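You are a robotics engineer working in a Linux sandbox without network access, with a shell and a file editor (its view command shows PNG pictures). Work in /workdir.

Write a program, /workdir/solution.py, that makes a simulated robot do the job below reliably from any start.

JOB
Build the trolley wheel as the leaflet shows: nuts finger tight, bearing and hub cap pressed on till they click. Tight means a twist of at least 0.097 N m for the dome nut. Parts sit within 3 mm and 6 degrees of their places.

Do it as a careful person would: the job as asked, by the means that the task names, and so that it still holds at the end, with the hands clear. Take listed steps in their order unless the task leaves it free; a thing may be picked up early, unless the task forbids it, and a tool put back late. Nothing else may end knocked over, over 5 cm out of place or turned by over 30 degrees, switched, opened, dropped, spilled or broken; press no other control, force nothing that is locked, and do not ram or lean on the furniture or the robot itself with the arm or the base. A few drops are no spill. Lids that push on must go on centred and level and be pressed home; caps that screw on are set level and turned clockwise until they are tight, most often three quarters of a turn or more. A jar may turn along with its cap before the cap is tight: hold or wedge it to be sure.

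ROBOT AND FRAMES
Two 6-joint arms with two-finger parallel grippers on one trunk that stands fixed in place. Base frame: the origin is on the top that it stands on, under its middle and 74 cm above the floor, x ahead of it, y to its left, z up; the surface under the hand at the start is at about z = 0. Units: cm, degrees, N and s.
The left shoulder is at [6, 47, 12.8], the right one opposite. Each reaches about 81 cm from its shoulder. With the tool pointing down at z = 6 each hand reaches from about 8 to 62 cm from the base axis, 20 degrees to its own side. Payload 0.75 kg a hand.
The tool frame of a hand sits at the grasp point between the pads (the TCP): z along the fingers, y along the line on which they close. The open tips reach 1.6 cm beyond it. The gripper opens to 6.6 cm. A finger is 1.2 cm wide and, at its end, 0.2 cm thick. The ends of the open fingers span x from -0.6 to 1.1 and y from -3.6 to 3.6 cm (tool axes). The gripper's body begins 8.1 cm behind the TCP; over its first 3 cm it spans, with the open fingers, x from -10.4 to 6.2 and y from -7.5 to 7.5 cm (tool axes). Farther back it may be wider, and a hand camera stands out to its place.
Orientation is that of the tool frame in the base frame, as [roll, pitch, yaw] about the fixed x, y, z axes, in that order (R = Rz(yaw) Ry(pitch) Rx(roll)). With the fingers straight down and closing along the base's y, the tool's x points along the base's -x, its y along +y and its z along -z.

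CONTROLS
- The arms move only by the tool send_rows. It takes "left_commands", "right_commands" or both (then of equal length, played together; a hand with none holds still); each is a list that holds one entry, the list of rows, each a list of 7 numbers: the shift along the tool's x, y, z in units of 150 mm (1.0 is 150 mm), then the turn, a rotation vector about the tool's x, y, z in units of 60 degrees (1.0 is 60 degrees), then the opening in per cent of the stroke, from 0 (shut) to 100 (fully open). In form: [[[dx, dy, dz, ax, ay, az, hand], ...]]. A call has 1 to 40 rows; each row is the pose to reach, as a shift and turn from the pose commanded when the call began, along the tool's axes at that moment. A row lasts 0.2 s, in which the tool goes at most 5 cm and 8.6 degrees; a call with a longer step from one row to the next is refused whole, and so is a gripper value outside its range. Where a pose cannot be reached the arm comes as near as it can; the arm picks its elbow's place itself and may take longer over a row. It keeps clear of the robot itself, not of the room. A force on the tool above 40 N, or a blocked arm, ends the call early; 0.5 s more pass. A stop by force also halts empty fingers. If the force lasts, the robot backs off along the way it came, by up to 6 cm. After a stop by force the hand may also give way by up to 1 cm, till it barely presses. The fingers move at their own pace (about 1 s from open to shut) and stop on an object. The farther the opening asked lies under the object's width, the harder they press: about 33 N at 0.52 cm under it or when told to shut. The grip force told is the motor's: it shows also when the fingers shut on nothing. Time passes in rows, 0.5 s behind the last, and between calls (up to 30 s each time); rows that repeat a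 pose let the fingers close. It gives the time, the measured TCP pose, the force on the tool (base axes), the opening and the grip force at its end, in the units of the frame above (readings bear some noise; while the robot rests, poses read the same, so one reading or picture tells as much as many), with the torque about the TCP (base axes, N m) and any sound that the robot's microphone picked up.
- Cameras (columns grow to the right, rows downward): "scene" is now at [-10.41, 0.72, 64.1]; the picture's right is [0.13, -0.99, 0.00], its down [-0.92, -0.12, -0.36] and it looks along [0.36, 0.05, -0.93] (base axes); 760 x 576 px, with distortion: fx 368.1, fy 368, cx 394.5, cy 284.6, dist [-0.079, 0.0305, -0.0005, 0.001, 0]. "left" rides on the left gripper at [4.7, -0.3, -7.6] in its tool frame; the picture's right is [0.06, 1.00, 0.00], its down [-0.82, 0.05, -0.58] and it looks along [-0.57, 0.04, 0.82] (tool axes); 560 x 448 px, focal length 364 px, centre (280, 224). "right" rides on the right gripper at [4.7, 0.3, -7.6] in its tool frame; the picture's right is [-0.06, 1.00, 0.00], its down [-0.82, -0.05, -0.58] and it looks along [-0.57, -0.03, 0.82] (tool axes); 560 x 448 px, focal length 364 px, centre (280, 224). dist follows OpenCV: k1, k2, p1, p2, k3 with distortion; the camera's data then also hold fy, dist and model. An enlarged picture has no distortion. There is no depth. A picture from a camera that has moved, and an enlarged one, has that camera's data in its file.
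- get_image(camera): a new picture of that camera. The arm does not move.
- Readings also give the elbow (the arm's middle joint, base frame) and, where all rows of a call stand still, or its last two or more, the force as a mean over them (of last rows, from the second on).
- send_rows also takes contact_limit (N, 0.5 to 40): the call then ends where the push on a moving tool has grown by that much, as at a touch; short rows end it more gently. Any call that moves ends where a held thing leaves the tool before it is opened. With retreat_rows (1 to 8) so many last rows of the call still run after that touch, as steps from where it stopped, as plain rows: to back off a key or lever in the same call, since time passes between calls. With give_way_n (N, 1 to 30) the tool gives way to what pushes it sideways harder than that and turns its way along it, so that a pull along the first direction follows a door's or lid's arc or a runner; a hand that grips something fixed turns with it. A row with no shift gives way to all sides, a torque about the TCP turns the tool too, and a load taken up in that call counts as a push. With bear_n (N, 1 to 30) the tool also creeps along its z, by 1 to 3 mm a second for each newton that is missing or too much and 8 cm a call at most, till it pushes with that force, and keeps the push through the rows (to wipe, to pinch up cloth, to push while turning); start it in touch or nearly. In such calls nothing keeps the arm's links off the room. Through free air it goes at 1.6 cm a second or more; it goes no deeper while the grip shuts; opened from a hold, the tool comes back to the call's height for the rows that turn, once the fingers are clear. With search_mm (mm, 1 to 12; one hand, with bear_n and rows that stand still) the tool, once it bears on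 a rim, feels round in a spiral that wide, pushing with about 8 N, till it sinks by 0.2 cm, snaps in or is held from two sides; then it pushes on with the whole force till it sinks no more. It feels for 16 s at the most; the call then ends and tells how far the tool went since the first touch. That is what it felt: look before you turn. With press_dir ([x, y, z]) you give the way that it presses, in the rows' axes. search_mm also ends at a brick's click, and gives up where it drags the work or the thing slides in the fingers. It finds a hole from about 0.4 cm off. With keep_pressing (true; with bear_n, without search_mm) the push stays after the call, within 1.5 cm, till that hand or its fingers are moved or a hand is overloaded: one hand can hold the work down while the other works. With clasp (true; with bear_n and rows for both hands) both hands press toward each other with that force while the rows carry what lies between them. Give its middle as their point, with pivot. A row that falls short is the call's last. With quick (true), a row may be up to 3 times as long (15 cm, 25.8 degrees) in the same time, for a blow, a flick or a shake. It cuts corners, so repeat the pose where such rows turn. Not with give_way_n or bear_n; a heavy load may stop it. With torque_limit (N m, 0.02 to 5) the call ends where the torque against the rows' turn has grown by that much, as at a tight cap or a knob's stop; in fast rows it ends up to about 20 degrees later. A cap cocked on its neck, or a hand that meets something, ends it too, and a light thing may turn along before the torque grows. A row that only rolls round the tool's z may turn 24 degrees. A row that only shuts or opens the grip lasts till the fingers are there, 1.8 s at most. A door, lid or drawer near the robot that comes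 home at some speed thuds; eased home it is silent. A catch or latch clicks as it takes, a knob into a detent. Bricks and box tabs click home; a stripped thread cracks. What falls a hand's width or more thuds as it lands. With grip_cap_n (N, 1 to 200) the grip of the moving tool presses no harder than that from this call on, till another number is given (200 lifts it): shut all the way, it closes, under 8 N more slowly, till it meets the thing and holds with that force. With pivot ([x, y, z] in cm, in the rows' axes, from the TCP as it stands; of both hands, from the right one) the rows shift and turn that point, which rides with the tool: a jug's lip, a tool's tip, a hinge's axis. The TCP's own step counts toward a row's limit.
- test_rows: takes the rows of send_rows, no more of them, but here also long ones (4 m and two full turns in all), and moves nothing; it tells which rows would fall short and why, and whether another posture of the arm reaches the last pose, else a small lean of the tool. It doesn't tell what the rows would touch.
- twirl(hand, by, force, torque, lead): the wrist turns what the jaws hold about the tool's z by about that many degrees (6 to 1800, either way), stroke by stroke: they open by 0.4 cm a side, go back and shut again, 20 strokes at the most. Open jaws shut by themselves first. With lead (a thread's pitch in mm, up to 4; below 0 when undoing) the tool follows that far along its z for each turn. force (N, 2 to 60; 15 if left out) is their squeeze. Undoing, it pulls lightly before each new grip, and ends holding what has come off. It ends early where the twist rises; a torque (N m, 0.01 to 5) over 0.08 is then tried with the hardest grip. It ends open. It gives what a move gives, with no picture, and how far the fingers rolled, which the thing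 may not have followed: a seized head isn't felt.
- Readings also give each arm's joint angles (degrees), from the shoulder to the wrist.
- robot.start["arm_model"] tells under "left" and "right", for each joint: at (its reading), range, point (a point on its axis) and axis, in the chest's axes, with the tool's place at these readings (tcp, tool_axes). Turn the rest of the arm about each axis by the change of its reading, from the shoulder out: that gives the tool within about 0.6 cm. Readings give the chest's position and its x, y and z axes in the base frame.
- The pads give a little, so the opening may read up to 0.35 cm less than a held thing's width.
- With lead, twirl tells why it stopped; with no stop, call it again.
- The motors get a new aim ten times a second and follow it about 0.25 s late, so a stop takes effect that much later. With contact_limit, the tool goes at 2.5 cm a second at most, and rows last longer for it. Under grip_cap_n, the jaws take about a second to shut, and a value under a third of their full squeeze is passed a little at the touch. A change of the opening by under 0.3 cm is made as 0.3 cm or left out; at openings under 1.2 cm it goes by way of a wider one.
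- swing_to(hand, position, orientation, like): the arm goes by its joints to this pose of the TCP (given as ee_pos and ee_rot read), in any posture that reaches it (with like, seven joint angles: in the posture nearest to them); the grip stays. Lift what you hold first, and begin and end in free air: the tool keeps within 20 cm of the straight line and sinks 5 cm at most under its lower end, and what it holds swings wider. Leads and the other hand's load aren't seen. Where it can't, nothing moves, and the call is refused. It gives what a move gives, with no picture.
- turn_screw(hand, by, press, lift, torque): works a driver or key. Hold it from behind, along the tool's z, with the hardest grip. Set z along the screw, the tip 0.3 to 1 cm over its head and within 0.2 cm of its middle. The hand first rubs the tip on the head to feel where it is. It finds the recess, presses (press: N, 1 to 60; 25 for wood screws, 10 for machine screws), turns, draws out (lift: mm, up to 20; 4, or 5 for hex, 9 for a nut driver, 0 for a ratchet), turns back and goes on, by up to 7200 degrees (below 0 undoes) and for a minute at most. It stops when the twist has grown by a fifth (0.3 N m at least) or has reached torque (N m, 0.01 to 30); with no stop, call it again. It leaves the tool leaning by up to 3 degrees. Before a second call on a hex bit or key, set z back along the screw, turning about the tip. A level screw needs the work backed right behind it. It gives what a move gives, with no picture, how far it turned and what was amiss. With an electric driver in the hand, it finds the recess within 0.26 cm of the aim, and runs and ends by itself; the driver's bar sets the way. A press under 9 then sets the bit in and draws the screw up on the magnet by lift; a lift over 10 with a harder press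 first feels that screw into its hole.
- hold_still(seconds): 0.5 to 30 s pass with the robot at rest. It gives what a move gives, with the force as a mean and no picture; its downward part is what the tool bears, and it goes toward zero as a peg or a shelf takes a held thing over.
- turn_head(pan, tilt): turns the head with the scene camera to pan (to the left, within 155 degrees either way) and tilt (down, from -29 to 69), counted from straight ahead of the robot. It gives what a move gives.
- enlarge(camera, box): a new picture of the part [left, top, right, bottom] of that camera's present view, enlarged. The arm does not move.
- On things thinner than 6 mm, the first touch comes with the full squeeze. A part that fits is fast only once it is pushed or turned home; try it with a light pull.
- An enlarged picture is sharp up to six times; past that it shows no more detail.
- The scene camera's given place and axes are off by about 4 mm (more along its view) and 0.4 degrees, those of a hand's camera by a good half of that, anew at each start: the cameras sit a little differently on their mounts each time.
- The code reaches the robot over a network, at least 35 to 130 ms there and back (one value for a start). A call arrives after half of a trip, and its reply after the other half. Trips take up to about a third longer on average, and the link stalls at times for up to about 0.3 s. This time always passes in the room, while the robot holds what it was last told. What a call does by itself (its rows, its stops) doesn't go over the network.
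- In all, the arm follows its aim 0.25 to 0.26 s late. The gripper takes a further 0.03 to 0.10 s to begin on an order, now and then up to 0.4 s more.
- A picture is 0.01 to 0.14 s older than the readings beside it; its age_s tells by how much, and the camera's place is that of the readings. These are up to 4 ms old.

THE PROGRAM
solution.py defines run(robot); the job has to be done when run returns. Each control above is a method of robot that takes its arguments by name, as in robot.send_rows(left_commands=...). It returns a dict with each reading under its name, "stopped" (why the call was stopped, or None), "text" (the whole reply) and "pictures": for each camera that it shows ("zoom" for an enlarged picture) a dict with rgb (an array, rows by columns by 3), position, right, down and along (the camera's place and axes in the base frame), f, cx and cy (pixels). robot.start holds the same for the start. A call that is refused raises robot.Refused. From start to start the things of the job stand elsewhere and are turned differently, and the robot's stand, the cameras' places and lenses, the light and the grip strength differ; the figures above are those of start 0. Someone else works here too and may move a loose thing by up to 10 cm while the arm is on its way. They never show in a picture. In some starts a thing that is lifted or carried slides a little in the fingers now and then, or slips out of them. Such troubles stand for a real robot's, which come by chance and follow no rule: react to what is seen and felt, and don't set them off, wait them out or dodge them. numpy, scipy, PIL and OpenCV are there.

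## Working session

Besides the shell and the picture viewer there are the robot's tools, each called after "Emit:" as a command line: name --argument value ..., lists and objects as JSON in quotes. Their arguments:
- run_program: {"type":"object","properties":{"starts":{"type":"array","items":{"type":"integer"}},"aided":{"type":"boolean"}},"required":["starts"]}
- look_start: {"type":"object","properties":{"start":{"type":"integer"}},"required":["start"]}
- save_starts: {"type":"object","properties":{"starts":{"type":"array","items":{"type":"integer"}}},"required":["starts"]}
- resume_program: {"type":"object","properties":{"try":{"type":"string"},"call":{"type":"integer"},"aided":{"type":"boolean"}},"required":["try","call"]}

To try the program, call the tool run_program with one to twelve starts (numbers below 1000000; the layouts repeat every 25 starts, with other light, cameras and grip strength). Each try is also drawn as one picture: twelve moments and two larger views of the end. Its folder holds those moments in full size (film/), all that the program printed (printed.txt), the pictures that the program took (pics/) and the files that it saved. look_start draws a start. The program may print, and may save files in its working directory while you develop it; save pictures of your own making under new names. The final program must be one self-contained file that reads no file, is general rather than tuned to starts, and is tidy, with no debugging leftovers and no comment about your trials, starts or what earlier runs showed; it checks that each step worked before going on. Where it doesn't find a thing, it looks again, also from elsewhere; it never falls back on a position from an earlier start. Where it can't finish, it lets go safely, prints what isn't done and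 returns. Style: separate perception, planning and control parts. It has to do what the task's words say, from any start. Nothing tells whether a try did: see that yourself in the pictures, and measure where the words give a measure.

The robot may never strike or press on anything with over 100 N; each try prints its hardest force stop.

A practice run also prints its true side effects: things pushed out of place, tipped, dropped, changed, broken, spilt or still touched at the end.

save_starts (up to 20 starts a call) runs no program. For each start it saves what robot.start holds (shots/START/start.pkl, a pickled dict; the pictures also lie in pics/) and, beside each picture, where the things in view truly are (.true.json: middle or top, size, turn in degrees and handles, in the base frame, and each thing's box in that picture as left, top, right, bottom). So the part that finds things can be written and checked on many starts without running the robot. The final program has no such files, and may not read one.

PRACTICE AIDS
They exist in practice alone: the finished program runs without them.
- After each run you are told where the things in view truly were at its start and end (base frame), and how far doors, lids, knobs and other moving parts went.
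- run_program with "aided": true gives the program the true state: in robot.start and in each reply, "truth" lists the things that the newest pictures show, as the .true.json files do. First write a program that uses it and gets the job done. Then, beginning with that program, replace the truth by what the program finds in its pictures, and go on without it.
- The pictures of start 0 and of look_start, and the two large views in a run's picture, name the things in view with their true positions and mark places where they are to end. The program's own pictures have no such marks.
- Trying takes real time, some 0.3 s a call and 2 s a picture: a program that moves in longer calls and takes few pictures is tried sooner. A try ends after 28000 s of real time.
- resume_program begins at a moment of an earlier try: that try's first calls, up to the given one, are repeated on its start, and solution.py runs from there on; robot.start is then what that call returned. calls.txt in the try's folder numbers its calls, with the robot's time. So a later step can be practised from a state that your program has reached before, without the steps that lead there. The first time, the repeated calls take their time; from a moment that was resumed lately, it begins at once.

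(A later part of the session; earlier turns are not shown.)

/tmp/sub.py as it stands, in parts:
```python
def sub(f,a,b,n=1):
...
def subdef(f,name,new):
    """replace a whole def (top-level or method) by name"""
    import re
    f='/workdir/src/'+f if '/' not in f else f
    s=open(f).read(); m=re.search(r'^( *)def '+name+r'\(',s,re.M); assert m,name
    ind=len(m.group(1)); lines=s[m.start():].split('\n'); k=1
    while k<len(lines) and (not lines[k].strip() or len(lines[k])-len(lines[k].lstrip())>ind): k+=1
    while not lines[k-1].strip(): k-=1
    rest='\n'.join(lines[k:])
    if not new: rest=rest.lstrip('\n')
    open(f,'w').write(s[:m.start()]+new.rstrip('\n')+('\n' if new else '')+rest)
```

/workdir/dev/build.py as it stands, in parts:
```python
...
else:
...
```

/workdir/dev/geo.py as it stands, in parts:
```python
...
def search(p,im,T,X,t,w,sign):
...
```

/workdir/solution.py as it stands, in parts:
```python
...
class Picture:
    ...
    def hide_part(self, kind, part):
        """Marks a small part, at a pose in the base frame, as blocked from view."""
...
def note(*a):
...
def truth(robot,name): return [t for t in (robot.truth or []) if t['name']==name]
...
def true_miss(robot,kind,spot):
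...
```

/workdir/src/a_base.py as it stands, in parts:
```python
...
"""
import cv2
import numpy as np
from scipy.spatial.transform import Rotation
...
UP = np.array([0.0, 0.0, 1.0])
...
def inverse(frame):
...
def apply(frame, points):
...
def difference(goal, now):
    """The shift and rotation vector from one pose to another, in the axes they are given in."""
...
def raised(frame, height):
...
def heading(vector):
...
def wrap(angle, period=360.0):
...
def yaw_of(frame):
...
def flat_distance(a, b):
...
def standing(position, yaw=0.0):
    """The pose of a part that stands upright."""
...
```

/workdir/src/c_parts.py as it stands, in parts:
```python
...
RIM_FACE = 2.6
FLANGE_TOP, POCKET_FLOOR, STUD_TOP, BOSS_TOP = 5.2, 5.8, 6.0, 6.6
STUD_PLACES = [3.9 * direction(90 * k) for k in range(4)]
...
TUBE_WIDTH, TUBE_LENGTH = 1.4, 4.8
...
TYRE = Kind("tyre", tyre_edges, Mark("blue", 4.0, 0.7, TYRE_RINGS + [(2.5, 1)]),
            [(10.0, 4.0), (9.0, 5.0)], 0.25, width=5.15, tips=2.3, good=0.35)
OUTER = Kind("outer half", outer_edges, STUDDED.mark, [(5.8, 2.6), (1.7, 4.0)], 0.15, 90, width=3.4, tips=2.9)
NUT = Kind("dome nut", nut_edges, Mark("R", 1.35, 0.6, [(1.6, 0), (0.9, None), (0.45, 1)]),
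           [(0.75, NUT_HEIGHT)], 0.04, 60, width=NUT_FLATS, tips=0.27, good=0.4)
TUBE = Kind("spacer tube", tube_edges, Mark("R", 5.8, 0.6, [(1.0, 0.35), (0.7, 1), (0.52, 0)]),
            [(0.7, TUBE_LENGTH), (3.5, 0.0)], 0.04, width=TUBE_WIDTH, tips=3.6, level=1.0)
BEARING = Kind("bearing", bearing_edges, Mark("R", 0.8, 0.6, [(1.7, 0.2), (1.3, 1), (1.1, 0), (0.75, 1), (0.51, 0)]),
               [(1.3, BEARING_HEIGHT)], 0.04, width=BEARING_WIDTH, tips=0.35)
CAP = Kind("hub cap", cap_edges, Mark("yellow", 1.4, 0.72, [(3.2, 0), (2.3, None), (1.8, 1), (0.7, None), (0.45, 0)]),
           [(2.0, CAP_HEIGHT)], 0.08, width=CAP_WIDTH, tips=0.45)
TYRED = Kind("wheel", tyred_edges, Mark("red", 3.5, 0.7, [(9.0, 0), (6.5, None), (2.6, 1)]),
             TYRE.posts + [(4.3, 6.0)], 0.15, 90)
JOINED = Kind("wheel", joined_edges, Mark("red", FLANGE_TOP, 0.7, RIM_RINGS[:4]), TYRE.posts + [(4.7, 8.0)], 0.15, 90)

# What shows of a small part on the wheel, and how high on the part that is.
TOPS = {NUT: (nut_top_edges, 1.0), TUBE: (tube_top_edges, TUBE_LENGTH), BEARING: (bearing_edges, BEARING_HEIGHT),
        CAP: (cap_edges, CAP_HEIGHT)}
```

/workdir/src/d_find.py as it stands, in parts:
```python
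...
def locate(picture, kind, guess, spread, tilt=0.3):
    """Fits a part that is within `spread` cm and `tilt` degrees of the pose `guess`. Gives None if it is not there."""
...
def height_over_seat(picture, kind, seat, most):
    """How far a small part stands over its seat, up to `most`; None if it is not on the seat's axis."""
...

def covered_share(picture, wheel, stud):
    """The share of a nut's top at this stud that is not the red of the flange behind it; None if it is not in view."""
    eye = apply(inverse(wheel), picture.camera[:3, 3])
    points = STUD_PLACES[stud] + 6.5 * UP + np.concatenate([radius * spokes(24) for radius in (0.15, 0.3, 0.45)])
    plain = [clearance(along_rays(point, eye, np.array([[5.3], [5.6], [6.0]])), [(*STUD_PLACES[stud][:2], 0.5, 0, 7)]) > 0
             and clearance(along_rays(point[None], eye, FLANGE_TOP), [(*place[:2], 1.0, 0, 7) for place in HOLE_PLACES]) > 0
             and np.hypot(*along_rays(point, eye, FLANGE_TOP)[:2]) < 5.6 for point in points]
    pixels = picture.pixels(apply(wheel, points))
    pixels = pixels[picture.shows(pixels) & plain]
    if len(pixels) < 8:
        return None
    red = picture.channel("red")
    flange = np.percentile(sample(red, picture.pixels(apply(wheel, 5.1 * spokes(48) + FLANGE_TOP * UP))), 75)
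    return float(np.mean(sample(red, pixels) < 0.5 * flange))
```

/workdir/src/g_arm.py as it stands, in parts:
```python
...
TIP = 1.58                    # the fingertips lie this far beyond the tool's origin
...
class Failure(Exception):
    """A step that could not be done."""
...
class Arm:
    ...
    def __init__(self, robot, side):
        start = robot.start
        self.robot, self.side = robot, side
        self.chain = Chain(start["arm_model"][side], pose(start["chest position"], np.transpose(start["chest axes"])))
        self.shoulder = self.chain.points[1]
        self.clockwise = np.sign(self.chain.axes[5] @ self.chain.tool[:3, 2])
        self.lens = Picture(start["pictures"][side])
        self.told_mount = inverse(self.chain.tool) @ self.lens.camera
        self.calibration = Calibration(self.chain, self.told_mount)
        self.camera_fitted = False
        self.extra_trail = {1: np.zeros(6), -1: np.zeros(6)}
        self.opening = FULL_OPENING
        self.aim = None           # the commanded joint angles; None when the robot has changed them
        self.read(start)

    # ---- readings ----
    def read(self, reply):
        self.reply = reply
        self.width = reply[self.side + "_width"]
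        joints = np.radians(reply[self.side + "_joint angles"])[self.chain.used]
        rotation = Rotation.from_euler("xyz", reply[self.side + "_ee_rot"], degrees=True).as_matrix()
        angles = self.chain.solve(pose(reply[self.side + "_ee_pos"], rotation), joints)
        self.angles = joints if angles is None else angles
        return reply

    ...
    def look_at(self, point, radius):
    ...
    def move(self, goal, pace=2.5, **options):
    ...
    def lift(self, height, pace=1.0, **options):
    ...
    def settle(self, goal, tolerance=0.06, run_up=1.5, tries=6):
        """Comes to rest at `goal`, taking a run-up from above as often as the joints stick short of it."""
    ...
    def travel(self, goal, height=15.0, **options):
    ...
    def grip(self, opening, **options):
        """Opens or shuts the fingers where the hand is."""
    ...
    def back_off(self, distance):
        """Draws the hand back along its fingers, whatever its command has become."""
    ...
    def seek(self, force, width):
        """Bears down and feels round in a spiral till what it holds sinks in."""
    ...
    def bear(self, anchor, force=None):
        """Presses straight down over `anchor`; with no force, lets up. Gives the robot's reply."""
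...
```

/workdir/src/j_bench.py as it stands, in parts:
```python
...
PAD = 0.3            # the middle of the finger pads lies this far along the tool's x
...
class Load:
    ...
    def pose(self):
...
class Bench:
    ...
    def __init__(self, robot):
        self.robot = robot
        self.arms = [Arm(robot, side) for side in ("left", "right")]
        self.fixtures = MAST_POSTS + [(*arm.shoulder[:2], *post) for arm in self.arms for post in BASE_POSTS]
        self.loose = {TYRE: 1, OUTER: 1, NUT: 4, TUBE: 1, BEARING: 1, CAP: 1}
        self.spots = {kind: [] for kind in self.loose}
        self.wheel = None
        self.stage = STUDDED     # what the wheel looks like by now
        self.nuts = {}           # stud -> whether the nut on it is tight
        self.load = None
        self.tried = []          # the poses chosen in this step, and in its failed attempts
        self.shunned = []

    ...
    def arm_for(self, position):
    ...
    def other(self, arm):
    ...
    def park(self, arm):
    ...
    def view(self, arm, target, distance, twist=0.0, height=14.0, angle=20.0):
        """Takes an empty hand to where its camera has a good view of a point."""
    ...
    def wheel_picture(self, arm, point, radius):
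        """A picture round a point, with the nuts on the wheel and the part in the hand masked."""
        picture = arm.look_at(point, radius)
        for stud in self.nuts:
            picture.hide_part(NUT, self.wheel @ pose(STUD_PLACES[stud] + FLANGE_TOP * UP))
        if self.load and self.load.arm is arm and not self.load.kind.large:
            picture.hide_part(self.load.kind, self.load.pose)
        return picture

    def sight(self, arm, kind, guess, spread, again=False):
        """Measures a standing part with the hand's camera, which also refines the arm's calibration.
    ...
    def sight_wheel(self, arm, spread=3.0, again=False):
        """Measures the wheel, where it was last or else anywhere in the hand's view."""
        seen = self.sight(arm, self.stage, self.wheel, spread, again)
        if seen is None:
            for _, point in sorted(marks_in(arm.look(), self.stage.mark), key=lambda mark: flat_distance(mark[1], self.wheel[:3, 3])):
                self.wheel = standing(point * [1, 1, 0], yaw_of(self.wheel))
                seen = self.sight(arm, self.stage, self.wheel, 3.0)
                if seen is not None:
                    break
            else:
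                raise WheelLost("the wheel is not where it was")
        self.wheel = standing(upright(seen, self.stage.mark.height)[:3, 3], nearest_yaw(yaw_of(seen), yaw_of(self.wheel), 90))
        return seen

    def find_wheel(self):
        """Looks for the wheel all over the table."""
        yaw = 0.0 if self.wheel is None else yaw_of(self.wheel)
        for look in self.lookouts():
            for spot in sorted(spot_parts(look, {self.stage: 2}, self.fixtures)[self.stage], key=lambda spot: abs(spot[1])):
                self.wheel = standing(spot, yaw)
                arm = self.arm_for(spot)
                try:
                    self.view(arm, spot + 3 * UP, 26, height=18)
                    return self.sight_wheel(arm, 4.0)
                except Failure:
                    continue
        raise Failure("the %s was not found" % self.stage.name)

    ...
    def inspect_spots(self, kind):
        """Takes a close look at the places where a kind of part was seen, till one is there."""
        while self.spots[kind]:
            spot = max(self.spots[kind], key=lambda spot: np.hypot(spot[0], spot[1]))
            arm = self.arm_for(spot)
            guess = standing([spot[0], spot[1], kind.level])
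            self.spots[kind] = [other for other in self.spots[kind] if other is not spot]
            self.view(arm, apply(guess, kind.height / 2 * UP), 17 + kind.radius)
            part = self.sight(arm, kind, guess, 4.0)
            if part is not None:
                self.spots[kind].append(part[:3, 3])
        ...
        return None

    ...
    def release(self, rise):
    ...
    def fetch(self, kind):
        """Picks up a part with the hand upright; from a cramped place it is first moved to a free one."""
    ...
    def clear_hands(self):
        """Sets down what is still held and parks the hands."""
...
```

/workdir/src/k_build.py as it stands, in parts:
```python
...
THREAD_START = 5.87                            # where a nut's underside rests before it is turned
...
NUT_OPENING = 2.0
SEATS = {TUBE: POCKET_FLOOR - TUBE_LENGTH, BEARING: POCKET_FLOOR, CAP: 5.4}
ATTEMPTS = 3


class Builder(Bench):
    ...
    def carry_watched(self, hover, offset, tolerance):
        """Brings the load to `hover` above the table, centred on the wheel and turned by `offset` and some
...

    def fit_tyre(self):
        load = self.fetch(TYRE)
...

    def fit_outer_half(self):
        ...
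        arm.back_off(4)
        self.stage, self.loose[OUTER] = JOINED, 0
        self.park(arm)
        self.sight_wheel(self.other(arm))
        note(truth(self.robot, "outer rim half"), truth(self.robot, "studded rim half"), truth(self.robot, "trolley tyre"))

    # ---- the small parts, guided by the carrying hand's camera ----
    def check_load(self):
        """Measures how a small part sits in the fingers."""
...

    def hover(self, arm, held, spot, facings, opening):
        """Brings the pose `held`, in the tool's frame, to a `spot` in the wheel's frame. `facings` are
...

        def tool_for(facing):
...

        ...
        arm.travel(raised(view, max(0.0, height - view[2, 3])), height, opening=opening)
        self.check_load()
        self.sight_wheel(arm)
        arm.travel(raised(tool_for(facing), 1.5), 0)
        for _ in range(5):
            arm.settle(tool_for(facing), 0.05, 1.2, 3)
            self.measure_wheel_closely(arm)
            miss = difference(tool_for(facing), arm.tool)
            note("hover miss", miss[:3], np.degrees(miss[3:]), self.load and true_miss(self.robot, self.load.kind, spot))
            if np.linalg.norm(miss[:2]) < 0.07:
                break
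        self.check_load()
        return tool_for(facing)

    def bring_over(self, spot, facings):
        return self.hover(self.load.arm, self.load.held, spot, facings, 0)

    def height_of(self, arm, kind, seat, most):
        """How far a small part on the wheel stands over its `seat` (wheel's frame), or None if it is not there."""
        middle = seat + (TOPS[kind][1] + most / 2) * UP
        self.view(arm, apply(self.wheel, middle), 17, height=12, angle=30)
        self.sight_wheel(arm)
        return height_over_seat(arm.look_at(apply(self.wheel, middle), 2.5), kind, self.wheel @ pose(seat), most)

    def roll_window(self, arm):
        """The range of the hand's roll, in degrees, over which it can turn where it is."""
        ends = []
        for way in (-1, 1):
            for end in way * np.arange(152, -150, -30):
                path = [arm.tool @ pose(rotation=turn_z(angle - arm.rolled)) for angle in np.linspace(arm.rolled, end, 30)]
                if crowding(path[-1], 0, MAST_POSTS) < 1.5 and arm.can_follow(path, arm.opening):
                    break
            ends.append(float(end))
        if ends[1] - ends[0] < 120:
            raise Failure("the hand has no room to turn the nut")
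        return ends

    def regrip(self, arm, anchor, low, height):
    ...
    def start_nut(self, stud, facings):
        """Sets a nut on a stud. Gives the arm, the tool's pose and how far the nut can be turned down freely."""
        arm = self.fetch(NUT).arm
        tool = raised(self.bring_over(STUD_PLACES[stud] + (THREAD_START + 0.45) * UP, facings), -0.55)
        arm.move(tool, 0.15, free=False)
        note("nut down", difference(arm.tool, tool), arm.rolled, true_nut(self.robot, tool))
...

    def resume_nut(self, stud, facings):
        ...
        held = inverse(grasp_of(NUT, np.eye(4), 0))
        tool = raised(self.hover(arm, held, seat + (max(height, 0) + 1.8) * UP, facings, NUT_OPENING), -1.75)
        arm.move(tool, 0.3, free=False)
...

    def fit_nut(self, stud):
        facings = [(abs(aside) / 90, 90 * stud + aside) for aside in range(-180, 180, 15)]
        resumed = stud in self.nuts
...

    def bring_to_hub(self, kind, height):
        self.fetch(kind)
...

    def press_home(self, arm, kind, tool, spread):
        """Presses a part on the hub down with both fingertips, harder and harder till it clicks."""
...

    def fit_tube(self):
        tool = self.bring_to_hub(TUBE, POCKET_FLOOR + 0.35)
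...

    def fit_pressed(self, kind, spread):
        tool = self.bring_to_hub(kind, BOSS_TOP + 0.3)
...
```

```bash
cd /workdir
cat > /tmp/ed.py <<'E'
exec(open('/tmp/sub.py').read())
subdef('d_find.py','covered_share','')
sub('g_arm.py','''        self.aim = None           # the commanded joint angles; None when the robot has changed them
''','''        self.aim = None           # the commanded joint angles; None when the robot has changed them
        self.clicked = False      # whether a click was heard since this was last cleared
''')
sub('g_arm.py','''        self.width = reply[self.side + "_width"]
''','''        self.width = reply[self.side + "_width"]
        self.clicked |= bool(re.search("heard.*(snap|click)", reply["text"]))
''')
sub('a_base.py','import cv2\n','import re\n\nimport cv2\n')
sub('j_bench.py','''        self.load = None
        self.tried''','''        self.moved = False       # whether the wheel has been moved since its nuts were counted
        self.load = None
        self.tried''')
sub('j_bench.py','''        if self.load and self.load.arm is arm and not self.load.kind.large:
            picture.hide_part''','''        if not self.loose[CAP]:
            picture.hide_part(CAP, raised(self.wheel, SEATS[CAP]))
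        if self.load and self.load.arm is arm and not self.load.kind.large:
            picture.hide_part''')
sub('j_bench.py','''        seen = self.sight(arm, self.stage, self.wheel, spread, again)
        if seen is None:
''','''        before, seen = self.wheel, self.sight(arm, self.stage, self.wheel, spread, again)
        if seen is None:
''')
sub('j_bench.py','''yaw_of(self.wheel), 90))
        return seen
''','''yaw_of(self.wheel), 90))
        self.moved |= flat_distance(self.wheel[:3, 3], before[:3, 3]) > 4 or abs(wrap(yaw_of(self.wheel) - yaw_of(before))) > 15
''')
sub('j_bench.py','''        yaw = 0.0 if self.wheel is None else yaw_of(self.wheel)
''','''        yaw, self.moved = 0.0 if self.wheel is None else yaw_of(self.wheel), True
''')
sub('j_bench.py','standing([spot[0], spot[1], kind.level])','standing([spot[0], spot[1], max(spot[2], kind.level)])')
sub('c_parts.py','''# What shows of a small''','''# The height of the underside of each part on the hub.
SEATS = {TUBE: 0.9, BEARING: POCKET_FLOOR, CAP: 5.5}
# What shows of a small''')
sub('k_build.py','''SEATS = {TUBE: POCKET_FLOOR - TUBE_LENGTH, BEARING: POCKET_FLOOR, CAP: 5.4}
ATTEMPTS = 3
''','''HUB_FACINGS = [(0, facing) for facing in range(45, 360, 90)]
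PRESS_OPENINGS = {TUBE: 0.9, BEARING: 1.5, CAP: 2.2}
ATTEMPTS = 4
''')
subdef('k_build.py','attempt','''    def build(self):
        """Takes the leaflet's steps in order, as far as they succeed."""
        steps = [("finding the parts", self.prepare), ("the studded half", self.make_room), ("the tyre", self.fit_tyre),
                 ("the outer half", self.fit_outer_half), *[("dome nut %d" % k, self.fit_nut) for k in (1, 2, 3, 4)],
                 ("the spacer tube", self.fit_tube), ("the bearing", lambda: self.fit_pressed(BEARING)),
                 ("the hub cap", lambda: self.fit_pressed(CAP))]
        try:
            while steps:
                note("=====", steps[0][0])
                self.attempt(steps[0][1])
                steps.pop(0)
            print("The wheel is built.")
        except Failure as failure:
            print("Stopped: %s. Not done: %s." % (failure, ", ".join(name for name, _ in steps)))
        try:
            self.attempt(self.clear_hands)
        except Failure as failure:
            print("The hands could not be parked: %s." % failure)

    def attempt(self, step):
        """Runs a step; after a failure it clears the hands and starts the step afresh."""
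        self.shunned, failure = [], None
        for _ in range(ATTEMPTS):
            self.tried = []
            try:
                if failure:
                    self.clear_hands()
                if isinstance(failure, WheelLost):
                    self.find_wheel()
                return step()
            except (Failure, self.robot.Refused) as error:
                note("FAILURE", error)
                failure = error
                self.shunned += self.tried[-1:]
        raise Failure(failure)
''')
subdef('k_build.py','fit_tyre','''    def confirm_seated(self, arm, kind, stage, looks):
        """Has the other hand, which has not moved, check that a large part sits centred, low and level."""
        self.park(arm)
        picture = self.other(arm).look_at(apply(self.wheel, 2.5 * UP), looks.radius + 1.0)
        fit = locate(picture, looks, self.wheel, 1.0, 8.0)
        miss = np.full(6, np.inf) if fit is None else difference(fit.pose, self.wheel)
        note("seated", kind.name, miss[:3], np.degrees(miss[3:]), [t for t in self.robot.truth or [] if "rim" in t["name"] or "tyre" in t["name"]])
        if np.linalg.norm(miss[:2]) > 0.6 or miss[2] > 0.5 or np.linalg.norm(miss[3:5]) > np.radians(3):
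            self.spots[kind] = [self.wheel[:3, 3] + (RIM_FACE + 0.5 if kind is OUTER else 0.5) * UP]
            raise Failure("the %s does not sit right" % kind.name)
        self.stage, self.loose[kind] = stage, 0

    def fit_tyre(self):
        load = self.fetch(TYRE)
        arm = load.arm
        seat = raised(self.carry_watched(6.0, 45 - heading(inverse(load.held)[:3, 3]), 0.15), -5.55)
        arm.move(seat, 0.4, free=False)
        note("tyre down", difference(arm.tool, seat))
        if arm.tool[2, 3] - seat[2, 3] > 1.5:
            raise Failure("the tyre does not go down over the studded half")
        self.release(7.0)
        self.confirm_seated(arm, TYRE, TYRED, TYRE)
''')
sub('k_build.py','''        self.stage, self.loose[OUTER] = JOINED, 0
        self.park(arm)
        self.sight_wheel(self.other(arm))
        note(truth(self.robot, "outer rim half"), truth(self.robot, "studded rim half"), truth(self.robot, "trolley tyre"))
''','''        self.confirm_seated(arm, OUTER, JOINED, JOINED)
''')
sub('k_build.py','''    def hover(self, arm, held, spot, facings, opening):''','''    def hover(self, arm, held, spot, facings, opening, tolerance):''')
sub('k_build.py','''        self.check_load()
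        self.sight_wheel(arm)
        arm.travel(raised(tool_for(facing), 1.5), 0)
        for _ in range(5):
            arm.settle(tool_for(facing), 0.05, 1.2, 3)
''','''        self.check_load()
        self.sight_wheel(arm)
        if self.moved:
            raise Failure("the wheel has been moved")
        arm.travel(raised(tool_for(facing), 1.5), 0)
        for _ in range(6):
            arm.settle(tool_for(facing), 0.7 * tolerance, 1.2, 3)
''')
sub('k_build.py','''            if np.linalg.norm(miss[:2]) < 0.07:
                break
        self.check_load()
''','''            if np.linalg.norm(miss[:2]) < tolerance:
                break
            tolerance += 0.015
        else:
            raise Failure("the %s hand does not come to rest over the wheel" % arm.side)
        self.check_load()
''')
subdef('k_build.py','bring_over','''    def bring_over(self, kind, spot, facings, tolerance=0.07):
        """Fetches a small part and holds it at a `spot` in the wheel's frame. Gives the arm and the tool's pose."""
        load = self.fetch(kind)
        return load.arm, self.hover(load.arm, load.held, spot, facings, 0, tolerance)
''')
subdef('k_build.py','height_of','''    def height_of(self, arm, kind, seat, most):
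        """How far a small part on the wheel stands over its `seat` (wheel's frame), or None if it shows from no side."""
        middle = seat + (TOPS[kind][1] + most / 2) * UP
        for twist in (0, 60, -60):
            self.view(arm, apply(self.wheel, middle), 17, twist, 12, 30)
            self.sight_wheel(arm)
            height = height_over_seat(arm.look_at(apply(self.wheel, middle), 2.5), kind, self.wheel @ pose(seat), most)
            if height is not None:
                return height
        return None

    def count_nuts(self):
        """Finds which studs carry a nut, if the wheel has been moved, and so maybe turned, with only some on."""
        if self.moved and 0 < len(self.nuts) < 4 + (not all(self.nuts.values())):
            arm, tight = self.arm_for(self.wheel[:3, 3]), all(self.nuts.values())
            self.nuts = {stud: tight for stud, place in enumerate(STUD_PLACES)
                         if self.height_of(arm, NUT, place + FLANGE_TOP * UP, 0.8) is not None}
            self.loose[NUT] = 4 - len(self.nuts)
        self.moved = False
''')
sub('k_build.py','''        arm = self.fetch(NUT).arm
        tool = raised(self.bring_over(STUD_PLACES[stud] + (THREAD_START + 0.45) * UP, facings), -0.55)
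''','''        arm, tool = self.bring_over(NUT, STUD_PLACES[stud] + (THREAD_START + 0.45) * UP, facings)
        tool = raised(tool, -0.55)
''')
sub('k_build.py','facings, NUT_OPENING), -1.75)','facings, NUT_OPENING, 0.1), -1.75)')
sub('k_build.py','''    def fit_nut(self, stud):
''','''    def fit_nut(self):
        """Tightens a nut that is not yet tight, or else puts on the next one, crosswise."""
        self.count_nuts()
        stud = min((stud for stud in (0, 2, 1, 3) if not self.nuts.get(stud)), key=lambda stud: stud not in self.nuts)
''')
subdef('k_build.py','bring_to_hub','')
subdef('k_build.py','press_home','''    def press_home(self, arm, kind, height):
        """Presses a part that stands `height` over its seat down with both fingertips, ever harder till it clicks."""
        spot = max(SEATS[kind] + height + kind.height, BOSS_TOP) + 0.4
        tool = self.hover(arm, pose([PAD, 0, TIP]), spot * UP, HUB_FACINGS, PRESS_OPENINGS[kind], 0.12)
        arm.lift(SEATS[kind] + height + kind.height - spot - 0.1, 0.3, free=False)
        force = 6.0
        while force < (24 if kind is TUBE else 50) and not arm.clicked:
            before = arm.tool[2, 3]
            reply = arm.bear(tool, force)
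            note("press", force, arm.tool[2, 3] - TIP - self.wheel[2, 3], reply[arm.side + "_force"], true_miss(self.robot, kind, UP * 0))
            force += 10 if reply["stopped"] else 1 if before - arm.tool[2, 3] > 0.15 else 4
        arm.bear(tool)
        arm.lift(3.0, free=False)

    def height_on_hub(self, arm, kind):
        height = self.height_of(arm, kind, SEATS[kind] * UP, 2.5 if kind is TUBE else 1.2)
        note(true_miss(self.robot, kind, UP * 0))
        if height is None:
            self.loose[kind] = 1
            raise Failure("the %s is not on the hub" % kind.name)
        return height
''')
subdef('k_build.py','fit_tube','''    def insert_tube(self):
        arm, tool = self.bring_over(TUBE, (POCKET_FLOOR + 0.35) * UP, HUB_FACINGS)
        for depth in (1.0, POCKET_FLOOR + 0.35 + TUBE.tips - BOSS_TOP - 0.25):
            arm.move(raised(tool, -depth), 0.2, free=False)
            note("tube down", difference(arm.tool, raised(tool, -depth)), true_miss(self.robot, TUBE, UP * 0))
            if arm.tool[2, 3] - tool[2, 3] + depth > 0.35:
                arm.seek(5, 0.3)
                break
        if arm.tool[2, 3] - tool[2, 3] > -1.0:
            raise Failure("the spacer tube does not go into the hub")
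        self.load, self.loose[TUBE] = None, 0
        arm.grip(TUBE.width + 0.9)
        arm.back_off(3)

    def fit_tube(self):
        self.count_nuts()
        if self.loose[TUBE]:
            self.insert_tube()
        arm = self.arm_for(self.wheel[:3, 3])
        height = self.height_on_hub(arm, TUBE)
        if height > 0.25:
            arm.clicked = False
            self.press_home(arm, TUBE, height)
            if self.height_on_hub(arm, TUBE) > 0.4:
                raise Failure("the spacer tube is not down in the hub")
''')
subdef('k_build.py','fit_pressed','''    def set_on_hub(self, kind):
        """Sets the bearing or the cap on the hub and starts it in with a light push."""
        arm, tool = self.bring_over(kind, (BOSS_TOP + 0.3) * UP, HUB_FACINGS, 0.12 if kind is CAP else 0.07)
        for each in self.arms:
            each.clicked = False
        arm.move(raised(tool, -0.6), 0.15, free=False)
        note("set on", difference(arm.tool, tool), true_miss(self.robot, kind, UP * 0))
        for force in (4, 8):
            arm.bear(tool, force)
            note("started", difference(arm.tool, tool), true_miss(self.robot, kind, UP * 0))
        arm.bear(tool)
        self.loose[kind] = 0
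        self.release(3.0)

    def fit_pressed(self, kind):
        self.count_nuts()
        if self.loose[kind]:
            self.set_on_hub(kind)
        arm = self.arm_for(self.wheel[:3, 3])
        height = self.height_on_hub(arm, kind)
        for _ in range(2):
            if height < 0.2 and any(each.clicked for each in self.arms):
                return
            arm.clicked = False
            self.press_home(arm, kind, height)
            height = self.height_on_hub(arm, kind)
        if height > 0.2:
            raise Failure("the %s is not down on its seat" % kind.name)
        if not arm.clicked:
            print("The %s is down on its seat, but no click was heard." % kind.name)


def run(robot):
    Builder(robot).build()
''')
E
python3 /tmp/ed.py && grep -n "sight_wheel" src/*.py | grep -E "=|return" ; python3 dev/build.py dev && python3 -c "
import pickle
s=pickle.load(open('/workdir/shots/0/start.pkl','rb')); print([k for k in s]); print(repr(s.get('text'))[:200])"; python3 -m pyflakes solution.py 2>&1 | head
```

```text
src/j_bench.py:175:    def sight_wheel(self, arm, spread=3.0, again=False):
src/j_bench.py:198:                    return self.sight_wheel(arm, 4.0)
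src/j_bench.py:208:            self.sight_wheel(arm, again=twist != 0)
['stopped', 'text', 'clock', 'left_ee_pos', 'left_ee_rot', 'left_force', 'left_wrist_torque', 'left_width', 'left_grip_force', 'left_joint angles', 'left_elbow', 'right_ee_pos', 'right_ee_rot', 'right_force', 'right_wrist_torque', 'right_width', 'right_grip_force', 'right_joint angles', 'right_elbow', 'chest position', 'chest axes', 'head pan, tilt', 'pictures', 'arm_model']
'clock: 0.0\nleft_ee_pos: [39.67, 47.04, 27.87]\nleft_ee_rot: [-179.9, -0.6, 179.9]\nleft_force: [-0.9, 0.2, 0.3]\nleft_wrist_torque: [0.01, 0.06, -0.02]\nleft_width: 6.6\nleft_grip_force: 0.0\nleft_j
python3.13: No module named pyflakes
```

```bash
cd /workdir && cat > /tmp/ed.py <<'E'
exec(open('/tmp/sub.py').read())
sub('k_build.py','''*[("dome nut %d" % k, self.fit_nut) for k in (1, 2, 3, 4)],
''','''("the dome nuts", self.fit_nut),
''')
sub('k_build.py','''                steps.pop(0)
''','''                if steps[0][1] != self.fit_nut or sum(self.nuts.values()) == len(STUD_PLACES):
                    steps.pop(0)
''')
subdef('k_build.py','count_nuts','''    def count_nuts(self):
        """Finds which studs carry a nut, if the wheel has been moved, and so maybe turned, before all are tight."""
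        if self.moved and self.nuts and sum(self.nuts.values()) < len(STUD_PLACES):
            arm = self.arm_for(self.wheel[:3, 3])
            studs = [stud for stud, place in enumerate(STUD_PLACES)
                     if self.height_of(arm, NUT, place + FLANGE_TOP * UP, 0.8) is not None]
            if len(studs) > len(self.nuts):
                raise Failure("the nuts on the wheel cannot be made out")
            self.nuts = dict.fromkeys(studs, all(self.nuts.values()))
            self.loose[NUT] = len(STUD_PLACES) - len(studs)
        self.moved = False
''')
E
python3 /tmp/ed.py && python3 dev/build.py dev
```

```text
(no output)
```

Emit:
run_program --starts '[25,26,27,28,29,30,31,32,33,34,35,36]' --aided true

```text
start 25: the program ran to its end; ended at 1155 s after 800 calls; force stops 0; side effects: none; picture: runs/028_start25/film.png
truly, at the start (base frame, cm): studded rim half middle [14.0, -4.4, 3.0], turned -72.0 degrees; trolley tyre middle [15.8, 26.0, 2.5], turned -75.0 degrees; outer rim half middle [26.3, -23.2, 2.0], turned -21.0 degrees; spacer tube middle [20.7, -36.3, 3.4], turned -108.0 degrees; dome nut middle [5.2, -18.9, 0.9], turned -51.0 degrees; dome nut middle [3.8, -15.4, 0.9], turned -106.0 degrees; dome nut middle [3.8, -25.2, 0.9], turned -83.0 degrees; dome nut middle [12.8, -28.2, 0.9], turned -91.0 degrees; wheel bearing middle [9.8, -22.6, 0.4], turned -104.0 degrees; hub cap middle [9.8, -33.7, 0.7], turned -110.0 degrees; peg block middle [20.7, -36.3, 1.2], turned -108.0 degrees
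truly, at the end (base frame, cm): studded rim half middle [16.7, -5.7, 3.0], turned -75.0 degrees; trolley tyre middle [16.7, -5.6, 2.6], turned -45.0 degrees; outer rim half middle [16.7, -5.6, 4.6], turned 15.0 degrees; spacer tube middle [16.7, -5.6, 3.3], turned -85.0 degrees; dome nut middle [15.7, -1.9, 6.1], turned 121.0 degrees; dome nut middle [17.7, -9.4, 6.1], turned -61.0 degrees; dome nut middle [12.9, -6.7, 6.1], turned 46.0 degrees; dome nut middle [20.4, -4.7, 6.1], turned 13.0 degrees; wheel bearing middle [16.7, -5.6, 6.2], turned -127.0 degrees; hub cap middle [16.7, -5.6, 6.2], turned -124.0 degrees; peg block middle [20.7, -36.2, 1.2], turned -108.0 degrees
The wheel is built.

start 26: the program ran to its end; ended at 1320 s after 1098 calls; force stops 0; side effects: none; picture: runs/028_start26/film.png
truly, at the start (base frame, cm): studded rim half middle [14.8, 3.1, 3.0], turned 141.0 degrees; trolley tyre middle [8.6, -23.6, 2.5], turned 92.0 degrees; outer rim half middle [3.9, 21.3, 2.0], turned 127.0 degrees; spacer tube middle [17.8, 37.0, 3.4], turned 102.0 degrees; dome nut middle [27.5, 14.3, 0.9], turned 126.0 degrees; dome nut middle [24.8, 20.5, 0.9], turned 67.0 degrees; dome nut middle [20.8, 24.5, 0.9], turned 123.0 degrees; dome nut middle [31.7, 24.9, 0.9], turned 113.0 degrees; wheel bearing middle [16.9, 14.7, 0.4], turned 89.0 degrees; hub cap middle [23.9, 29.2, 0.7], turned 86.0 degrees; peg block middle [17.8, 37.0, 1.2], turned 102.0 degrees
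truly, at the end (base frame, cm): studded rim half middle [16.8, 2.5, 3.0], turned 140.0 degrees; trolley tyre middle [16.8, 2.4, 2.6], turned 122.0 degrees; outer rim half middle [16.8, 2.5, 4.6], turned 141.0 degrees; dome nut middle [19.3, 5.5, 6.1], turned -22.0 degrees; dome nut middle [19.8, 0.0, 6.1], turned -172.0 degrees; dome nut middle [13.8, 5.0, 6.1], turned 146.0 degrees; dome nut middle [14.3, -0.5, 6.1], turned -129.0 degrees; wheel bearing middle [16.8, 2.5, 6.6], turned 97.0 degrees; hub cap middle [23.9, 29.2, 0.7], turned 86.0 degrees; peg block middle [17.8, 37.0, 1.2], turned 102.0 degrees
Stopped: no bearing was found. Not done: the bearing, the hub cap.

start 27: the program ran to its end; ended at 1159 s after 736 calls; force stops 0; side effects: none; picture: runs/028_start27/film.png
truly, at the start (base frame, cm): studded rim half middle [19.0, -0.1, 3.0], turned -24.0 degrees; trolley tyre middle [22.9, 27.3, 2.5], turned -119.0 degrees; outer rim half middle [25.8, -22.7, 2.0], turned -44.0 degrees; spacer tube middle [34.9, -36.5, 3.4], turned -58.0 degrees; dome nut middle [6.6, -20.7, 0.9], turned -61.0 degrees; dome nut middle [0.1, -19.3, 0.9], turned -58.0 degrees; dome nut middle [7.4, -15.0, 0.9], turned -110.0 degrees; dome nut middle [2.5, -32.2, 0.9], turned -90.0 degrees; wheel bearing middle [2.4, -9.7, 0.4], turned -87.0 degrees; hub cap middle [13.1, -28.6, 0.7], turned -87.0 degrees; peg block middle [34.9, -36.5, 1.2], turned -58.0 degrees; leaflet middle [51.9, 7.3, 13.3], turned -87.0 degrees
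truly, at the end (base frame, cm): studded rim half middle [18.9, -0.8, 3.0], turned -25.0 degrees; trolley tyre middle [18.8, -0.9, 2.6], turned 178.0 degrees; outer rim half middle [18.9, -0.8, 4.6], turned -25.0 degrees; spacer tube middle [18.9, -0.8, 3.3], turned 73.0 degrees; dome nut middle [22.4, -2.5, 6.1], turned 82.0 degrees; dome nut middle [15.3, 0.8, 6.1], turned 96.0 degrees; dome nut middle [20.5, 2.7, 6.1], turned 21.0 degrees; dome nut middle [17.2, -4.4, 6.1], turned 133.0 degrees; wheel bearing middle [18.9, -0.8, 6.2], turned 49.0 degrees; hub cap middle [18.9, -0.8, 6.2], turned -41.0 degrees; peg block middle [34.6, -36.6, 1.2], turned -58.0 degrees
The wheel is built.

start 28: the program ran to its end; ended at 1153 s after 768 calls; force stops 0; side effects: none; picture: runs/028_start28/film.png
truly, at the start (base frame, cm): studded rim half middle [22.0, -2.0, 3.0], turned -26.0 degrees; trolley tyre middle [23.3, 24.4, 2.5], turned -89.0 degrees; outer rim half middle [24.9, -20.1, 2.0], turned -52.0 degrees; spacer tube middle [26.5, -37.5, 3.4], turned -84.0 degrees; dome nut middle [4.2, -8.8, 0.9], turned -51.0 degrees; dome nut middle [5.3, -16.0, 0.9], turned -96.0 degrees; dome nut middle [7.1, -25.9, 0.9], turned -90.0 degrees; dome nut middle [11.8, -35.3, 0.9], turned -53.0 degrees; wheel bearing middle [9.4, -8.7, 0.4], turned -58.0 degrees; hub cap middle [12.8, -26.5, 0.7], turned -106.0 degrees; peg block middle [26.5, -37.5, 1.2], turned -84.0 degrees; leaflet middle [49.7, 10.4, 13.3], turned -97.0 degrees
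truly, at the end (base frame, cm): studded rim half middle [22.3, -2.1, 3.0], turned -29.0 degrees; trolley tyre middle [22.2, -2.1, 2.6], turned -161.0 degrees; outer rim half middle [22.3, -2.1, 4.6], turned -29.0 degrees; spacer tube middle [22.3, -2.1, 3.3], turned -6.0 degrees; dome nut middle [20.4, -5.5, 6.1], turned 93.0 degrees; dome nut middle [18.8, -0.2, 6.1], turned 34.0 degrees; dome nut middle [24.1, 1.3, 6.1], turned 17.0 degrees; dome nut middle [25.7, -4.0, 6.1], turned 78.0 degrees; wheel bearing middle [22.3, -2.1, 6.2], turned -37.0 degrees; hub cap middle [22.3, -2.1, 6.2], turned -75.0 degrees; peg block middle [26.5, -37.5, 1.2], turned -84.0 degrees; leaflet middle [49.7, 10.4, 13.3], turned -97.0 degrees
The wheel is built.

start 29: the program ran to its end; ended at 999 s after 675 calls; force stops 0; side effects: none; picture: runs/028_start29/film.png
truly, at the start (base frame, cm): studded rim half middle [18.1, 5.9, 3.0], turned 162.0 degrees; trolley tyre middle [21.6, -22.6, 2.5], turned 126.0 degrees; outer rim half middle [7.2, 25.2, 2.0], turned 169.0 degrees; spacer tube middle [19.7, 42.3, 3.4], turned 109.0 degrees; dome nut middle [34.2, 18.9, 0.9], turned 113.0 degrees; dome nut middle [28.6, 30.8, 0.9], turned 91.0 degrees; dome nut middle [30.2, 19.1, 0.9], turned 103.0 degrees; dome nut middle [34.7, 25.4, 0.9], turned 109.0 degrees; wheel bearing middle [17.5, 27.1, 0.4], turned 81.0 degrees; hub cap middle [29.3, 36.5, 0.7], turned 95.0 degrees; peg block middle [19.7, 42.3, 1.2], turned 109.0 degrees
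truly, at the end (base frame, cm): studded rim half middle [17.8, 6.2, 3.0], turned 160.0 degrees; trolley tyre middle [17.8, 6.2, 2.6], turned 110.0 degrees; outer rim half middle [17.9, 6.2, 4.6], turned 160.0 degrees; spacer tube middle [17.8, 6.2, 3.3], turned 64.0 degrees; dome nut middle [19.1, 9.9, 6.1], turned -106.0 degrees; dome nut middle [21.5, 4.9, 6.1], turned -62.0 degrees; dome nut middle [16.5, 2.6, 6.1], turned -124.0 degrees; dome nut middle [14.1, 7.6, 6.1], turned -137.0 degrees; wheel bearing middle [17.9, 6.2, 6.2], turned 76.0 degrees; hub cap middle [17.9, 6.2, 6.2], turned -5.0 degrees; peg block middle [19.7, 42.3, 1.2], turned 109.0 degrees
The wheel is built.

start 30: the program ran to its end; ended at 989 s after 687 calls; force stops 0; side effects: none; picture: runs/028_start30/film.png
truly, at the start (base frame, cm): studded rim half middle [13.8, -10.4, 3.0], turned -37.0 degrees; trolley tyre middle [22.4, 18.7, 2.5], turned -68.0 degrees; outer rim half middle [25.3, -32.3, 2.0], turned -64.0 degrees; spacer tube middle [28.2, -45.2, 3.4], turned -105.0 degrees; dome nut middle [1.8, -14.5, 0.9], turned -84.0 degrees; dome nut middle [12.1, -31.3, 0.9], turned -108.0 degrees; dome nut middle [9.1, -22.7, 0.9], turned -100.0 degrees; dome nut middle [8.2, -28.1, 0.9], turned -74.0 degrees; wheel bearing middle [13.2, -26.5, 0.4], turned -108.0 degrees; hub cap middle [2.3, -25.6, 0.7], turned -96.0 degrees; peg block middle [28.2, -45.2, 1.2], turned -105.0 degrees; leaflet middle [50.5, -12.4, 13.3], turned -86.0 degrees
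truly, at the end (base frame, cm): studded rim half middle [15.3, -11.0, 3.0], turned -37.0 degrees; trolley tyre middle [15.3, -11.0, 2.6], turned -17.0 degrees; outer rim half middle [15.3, -11.0, 4.6], turned -37.0 degrees; spacer tube middle [15.3, -10.9, 3.3], turned -15.0 degrees; dome nut middle [12.9, -14.1, 6.1], turned -19.0 degrees; dome nut middle [18.4, -13.4, 6.1], turned 23.0 degrees; dome nut middle [17.7, -7.9, 6.1], turned 13.0 degrees; dome nut middle [12.2, -8.6, 6.1], turned 101.0 degrees; wheel bearing middle [15.3, -11.0, 6.2], turned -83.0 degrees; hub cap middle [15.3, -11.0, 6.2], turned -99.0 degrees; peg block middle [28.2, -45.2, 1.2], turned -105.0 degrees; leaflet middle [50.5, -12.4, 13.3], turned -86.0 degrees
The wheel is built.

start 31: the program ran to its end; ended at 1355 s after 898 calls; force stops 1, the hardest at 40 N; side effects: none; picture: runs/028_start31/film.png
truly, at the start (base frame, cm): studded rim half middle [14.9, 1.1, 3.0], turned -30.0 degrees; trolley tyre middle [12.1, 26.6, 2.5], turned -112.0 degrees; outer rim half middle [22.8, -22.8, 2.0], turned -70.0 degrees; spacer tube middle [29.7, -35.7, 3.4], turned -68.0 degrees; dome nut middle [2.2, -11.9, 0.9], turned -110.0 degrees; dome nut middle [-0.2, -8.6, 0.9], turned -106.0 degrees; dome nut middle [1.8, -20.5, 0.9], turned -69.0 degrees; dome nut middle [11.3, -22.1, 0.9], turned -105.0 degrees; wheel bearing middle [10.8, -13.2, 0.4], turned -60.0 degrees; hub cap middle [2.9, -26.1, 0.7], turned -85.0 degrees; peg block middle [29.7, -35.7, 1.2], turned -68.0 degrees; leaflet middle [44.9, 10.9, 13.3], turned -84.0 degrees
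truly, at the end (base frame, cm): studded rim half middle [16.0, 0.8, 3.0], turned -32.0 degrees; trolley tyre middle [16.0, 0.8, 2.6], turned -134.0 degrees; outer rim half middle [15.9, 0.8, 4.6], turned -32.0 degrees; spacer tube middle [16.0, 0.8, 3.3], turned 67.0 degrees; dome nut middle [18.0, 4.1, 6.1], turned 31.0 degrees; dome nut middle [13.9, -2.6, 6.1], turned 107.0 degrees; dome nut middle [12.7, 2.8, 6.1], turned 49.0 degrees; dome nut middle [19.3, -1.3, 6.1], turned -62.0 degrees; wheel bearing middle [15.9, 0.8, 6.2], turned -39.0 degrees; hub cap middle [15.9, 0.8, 6.2], turned -80.0 degrees; peg block middle [29.7, -35.7, 1.2], turned -68.0 degrees; leaflet middle [44.9, 10.9, 13.3], turned -84.0 degrees
The wheel is built.

start 32: the program ran to its end; ended at 1016 s after 689 calls; force stops 0; side effects: none; picture: runs/028_start32/film.png
truly, at the start (base frame, cm): studded rim half middle [18.9, 0.5, 3.0], turned -46.0 degrees; trolley tyre middle [17.3, 24.8, 2.5], turned -79.0 degrees; outer rim half middle [25.4, -20.1, 2.0], turned -40.0 degrees; spacer tube middle [28.2, -35.0, 3.4], turned -98.0 degrees; dome nut middle [7.5, -22.0, 0.9], turned -66.0 degrees; dome nut middle [10.8, -11.7, 0.9], turned -82.0 degrees; dome nut middle [14.4, -24.3, 0.9], turned -90.0 degrees; dome nut middle [0.0, -23.6, 0.9], turned -66.0 degrees; wheel bearing middle [12.1, -17.1, 0.4], turned -72.0 degrees; hub cap middle [4.6, -28.7, 0.7], turned -104.0 degrees; leaflet middle [43.5, 11.7, 13.3], turned -82.0 degrees; peg block middle [28.2, -35.0, 1.2], turned -98.0 degrees
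truly, at the end (base frame, cm): studded rim half middle [18.0, -0.5, 3.0], turned -56.0 degrees; trolley tyre middle [18.1, -0.6, 2.6], turned -137.0 degrees; outer rim half middle [18.1, -0.6, 4.6], turned -57.0 degrees; spacer tube middle [18.1, -0.5, 3.3], turned 10.0 degrees; dome nut middle [21.3, 1.6, 6.1], turned 20.0 degrees; dome nut middle [14.8, -2.7, 6.1], turned 99.0 degrees; dome nut middle [20.2, -3.8, 6.1], turned -69.0 degrees; dome nut middle [15.9, 2.7, 6.1], turned 31.0 degrees; wheel bearing middle [18.1, -0.6, 6.2], turned -73.0 degrees; hub cap middle [18.1, -0.6, 6.2], turned -119.0 degrees; peg block middle [28.2, -35.0, 1.2], turned -98.0 degrees; leaflet middle [43.5, 11.7, 13.3], turned -82.0 degrees
The wheel is built.

start 33: the program ran to its end; ended at 981 s after 692 calls; force stops 0; side effects: none; picture: runs/028_start33/film.png
truly, at the start (base frame, cm): studded rim half middle [15.4, -2.2, 3.0], turned -34.0 degrees; trolley tyre middle [19.4, 21.8, 2.5], turned -91.0 degrees; outer rim half middle [23.6, -20.8, 2.0], turned -75.0 degrees; spacer tube middle [20.5, -35.7, 3.4], turned -103.0 degrees; dome nut middle [7.0, -18.8, 0.9], turned -106.0 degrees; dome nut middle [2.1, -13.6, 0.9], turned -115.0 degrees; dome nut middle [11.1, -20.4, 0.9], turned -81.0 degrees; dome nut middle [2.5, -30.6, 0.9], turned -128.0 degrees; wheel bearing middle [0.9, -9.4, 0.4], turned -80.0 degrees; hub cap middle [7.7, -32.4, 0.7], turned -74.0 degrees; peg block middle [20.5, -35.7, 1.2], turned -103.0 degrees; leaflet middle [47.3, -8.1, 13.3], turned -76.0 degrees
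truly, at the end (base frame, cm): studded rim half middle [15.2, -2.7, 3.0], turned -36.0 degrees; trolley tyre middle [15.2, -2.8, 2.6], turned -133.0 degrees; outer rim half middle [15.3, -2.8, 4.6], turned -36.0 degrees; spacer tube middle [15.3, -2.7, 3.3], turned -41.0 degrees; dome nut middle [17.5, 0.4, 6.1], turned 8.0 degrees; dome nut middle [12.9, -5.9, 6.1], turned 41.0 degrees; dome nut middle [12.1, -0.4, 6.1], turned 103.0 degrees; dome nut middle [18.4, -5.0, 6.1], turned -124.0 degrees; wheel bearing middle [15.3, -2.8, 6.2], turned -77.0 degrees; hub cap middle [15.3, -2.8, 6.2], turned -57.0 degrees; peg block middle [20.6, -35.8, 1.2], turned -103.0 degrees; leaflet middle [47.3, -8.1, 13.3], turned -76.0 degrees
The wheel is built.

start 34: the program ran to its end; ended at 1311 s after 1093 calls; force stops 0; side effects: none; picture: runs/028_start34/film.png
truly, at the start (base frame, cm): studded rim half middle [18.7, -4.0, 3.0], turned -30.0 degrees; trolley tyre middle [15.0, 26.6, 2.5], turned -64.0 degrees; outer rim half middle [28.3, -22.3, 2.0], turned -32.0 degrees; spacer tube middle [30.5, -34.7, 3.4], turned -90.0 degrees; dome nut middle [9.9, -22.5, 0.9], turned -93.0 degrees; dome nut middle [7.0, -25.7, 0.9], turned -90.0 degrees; dome nut middle [2.2, -26.8, 0.9], turned -70.0 degrees; dome nut middle [3.3, -16.8, 0.9], turned -57.0 degrees; wheel bearing middle [7.9, -15.5, 0.4], turned -75.0 degrees; hub cap middle [12.0, -30.9, 0.7], turned -108.0 degrees; leaflet middle [47.8, 13.9, 13.3], turned -94.0 degrees; peg block middle [30.5, -34.7, 1.2], turned -90.0 degrees
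truly, at the end (base frame, cm): studded rim half middle [18.5, -4.9, 3.0], turned -33.0 degrees; trolley tyre middle [18.5, -5.0, 2.6], turned -90.0 degrees; outer rim half middle [18.5, -5.0, 4.6], turned -33.0 degrees; spacer tube middle [30.5, -34.7, 3.4], turned -90.0 degrees; dome nut middle [15.2, -2.8, 6.1], turned 103.0 degrees; dome nut middle [21.8, -7.1, 6.1], turned 11.0 degrees; dome nut middle [20.6, -1.7, 6.1], turned -25.0 degrees; wheel bearing middle [7.9, -15.5, 0.4], turned -75.0 degrees; hub cap middle [12.0, -30.9, 0.7], turned -108.0 degrees; peg block middle [30.5, -34.7, 1.2], turned -90.0 degrees; leaflet middle [47.8, 13.9, 13.3], turned -94.0 degrees
Stopped: no dome nut was found. Not done: the dome nuts, the spacer tube, the bearing, the hub cap.

start 35: the program ran to its end; ended at 985 s after 634 calls; force stops 0; side effects: none; picture: runs/028_start35/film.png
truly, at the start (base frame, cm): studded rim half middle [17.5, -3.8, 3.0], turned -35.0 degrees; trolley tyre middle [13.3, 22.3, 2.5], turned -73.0 degrees; outer rim half middle [23.1, -22.6, 2.0], turned -33.0 degrees; spacer tube middle [31.3, -36.8, 3.4], turned -96.0 degrees; dome nut middle [10.8, -18.3, 0.9], turned -106.0 degrees; dome nut middle [0.7, -15.2, 0.9], turned -94.0 degrees; dome nut middle [2.5, -19.2, 0.9], turned -100.0 degrees; dome nut middle [7.4, -25.2, 0.9], turned -106.0 degrees; wheel bearing middle [3.4, -7.3, 0.4], turned -106.0 degrees; hub cap middle [10.8, -32.6, 0.7], turned -84.0 degrees; peg block middle [31.3, -36.8, 1.2], turned -96.0 degrees; leaflet middle [44.6, 10.8, 13.3], turned -72.0 degrees
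truly, at the end (base frame, cm): studded rim half middle [17.6, -3.8, 3.0], turned -40.0 degrees; trolley tyre middle [17.6, -3.7, 2.6], turned -104.0 degrees; outer rim half middle [17.5, -3.7, 4.6], turned -40.0 degrees; spacer tube middle [17.5, -3.8, 3.3], turned -68.0 degrees; dome nut middle [14.6, -1.3, 6.1], turned 96.0 degrees; dome nut middle [20.1, -0.8, 6.1], turned 5.0 degrees; dome nut middle [15.1, -6.7, 6.1], turned 125.0 degrees; dome nut middle [20.6, -6.3, 6.1], turned 18.0 degrees; wheel bearing middle [3.3, -4.9, 0.4], turned -119.0 degrees; hub cap middle [10.8, -32.6, 0.7], turned -84.0 degrees; peg block middle [31.3, -36.8, 1.2], turned -96.0 degrees; leaflet middle [44.6, 10.8, 13.3], turned -72.0 degrees
Stopped: the right arm was stopped: it fell short. Not done: the bearing, the hub cap.

start 36: the program ran to its end; ended at 1413 s after 1167 calls; force stops 0; side effects: none; picture: runs/028_start36/film.png
truly, at the start (base frame, cm): studded rim half middle [15.5, 1.5, 3.0], turned 117.0 degrees; trolley tyre middle [5.0, -22.8, 2.5], turned 74.0 degrees; outer rim half middle [5.4, 21.5, 2.0], turned 130.0 degrees; spacer tube middle [-5.0, 34.6, 3.4], turned 89.0 degrees; dome nut middle [23.9, 16.3, 0.9], turned 96.0 degrees; dome nut middle [27.1, 21.1, 0.9], turned 86.0 degrees; dome nut middle [32.4, 26.2, 0.9], turned 85.0 degrees; dome nut middle [28.4, 30.7, 0.9], turned 92.0 degrees; wheel bearing middle [19.0, 18.4, 0.4], turned 81.0 degrees; hub cap middle [20.2, 30.1, 0.7], turned 73.0 degrees
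truly, at the end (base frame, cm): studded rim half middle [17.0, 1.8, 3.0], turned 113.0 degrees; trolley tyre middle [17.0, 1.8, 2.6], turned 64.0 degrees; outer rim half middle [17.1, 1.8, 4.6], turned 113.0 degrees; dome nut middle [18.5, -1.8, 6.1], turned -107.0 degrees; dome nut middle [15.4, 5.4, 6.1], turned 144.0 degrees; dome nut middle [13.4, 0.3, 6.1], turned -138.0 degrees; dome nut middle [20.6, 3.4, 6.1], turned -34.0 degrees; wheel bearing middle [17.1, 1.8, 6.6], turned 34.0 degrees; hub cap middle [20.2, 30.1, 0.7], turned 73.0 degrees; peg block middle [-5.0, 34.6, 1.2], turned 89.0 degrees
Stopped: no bearing was found. Not done: the bearing, the hub cap.
```

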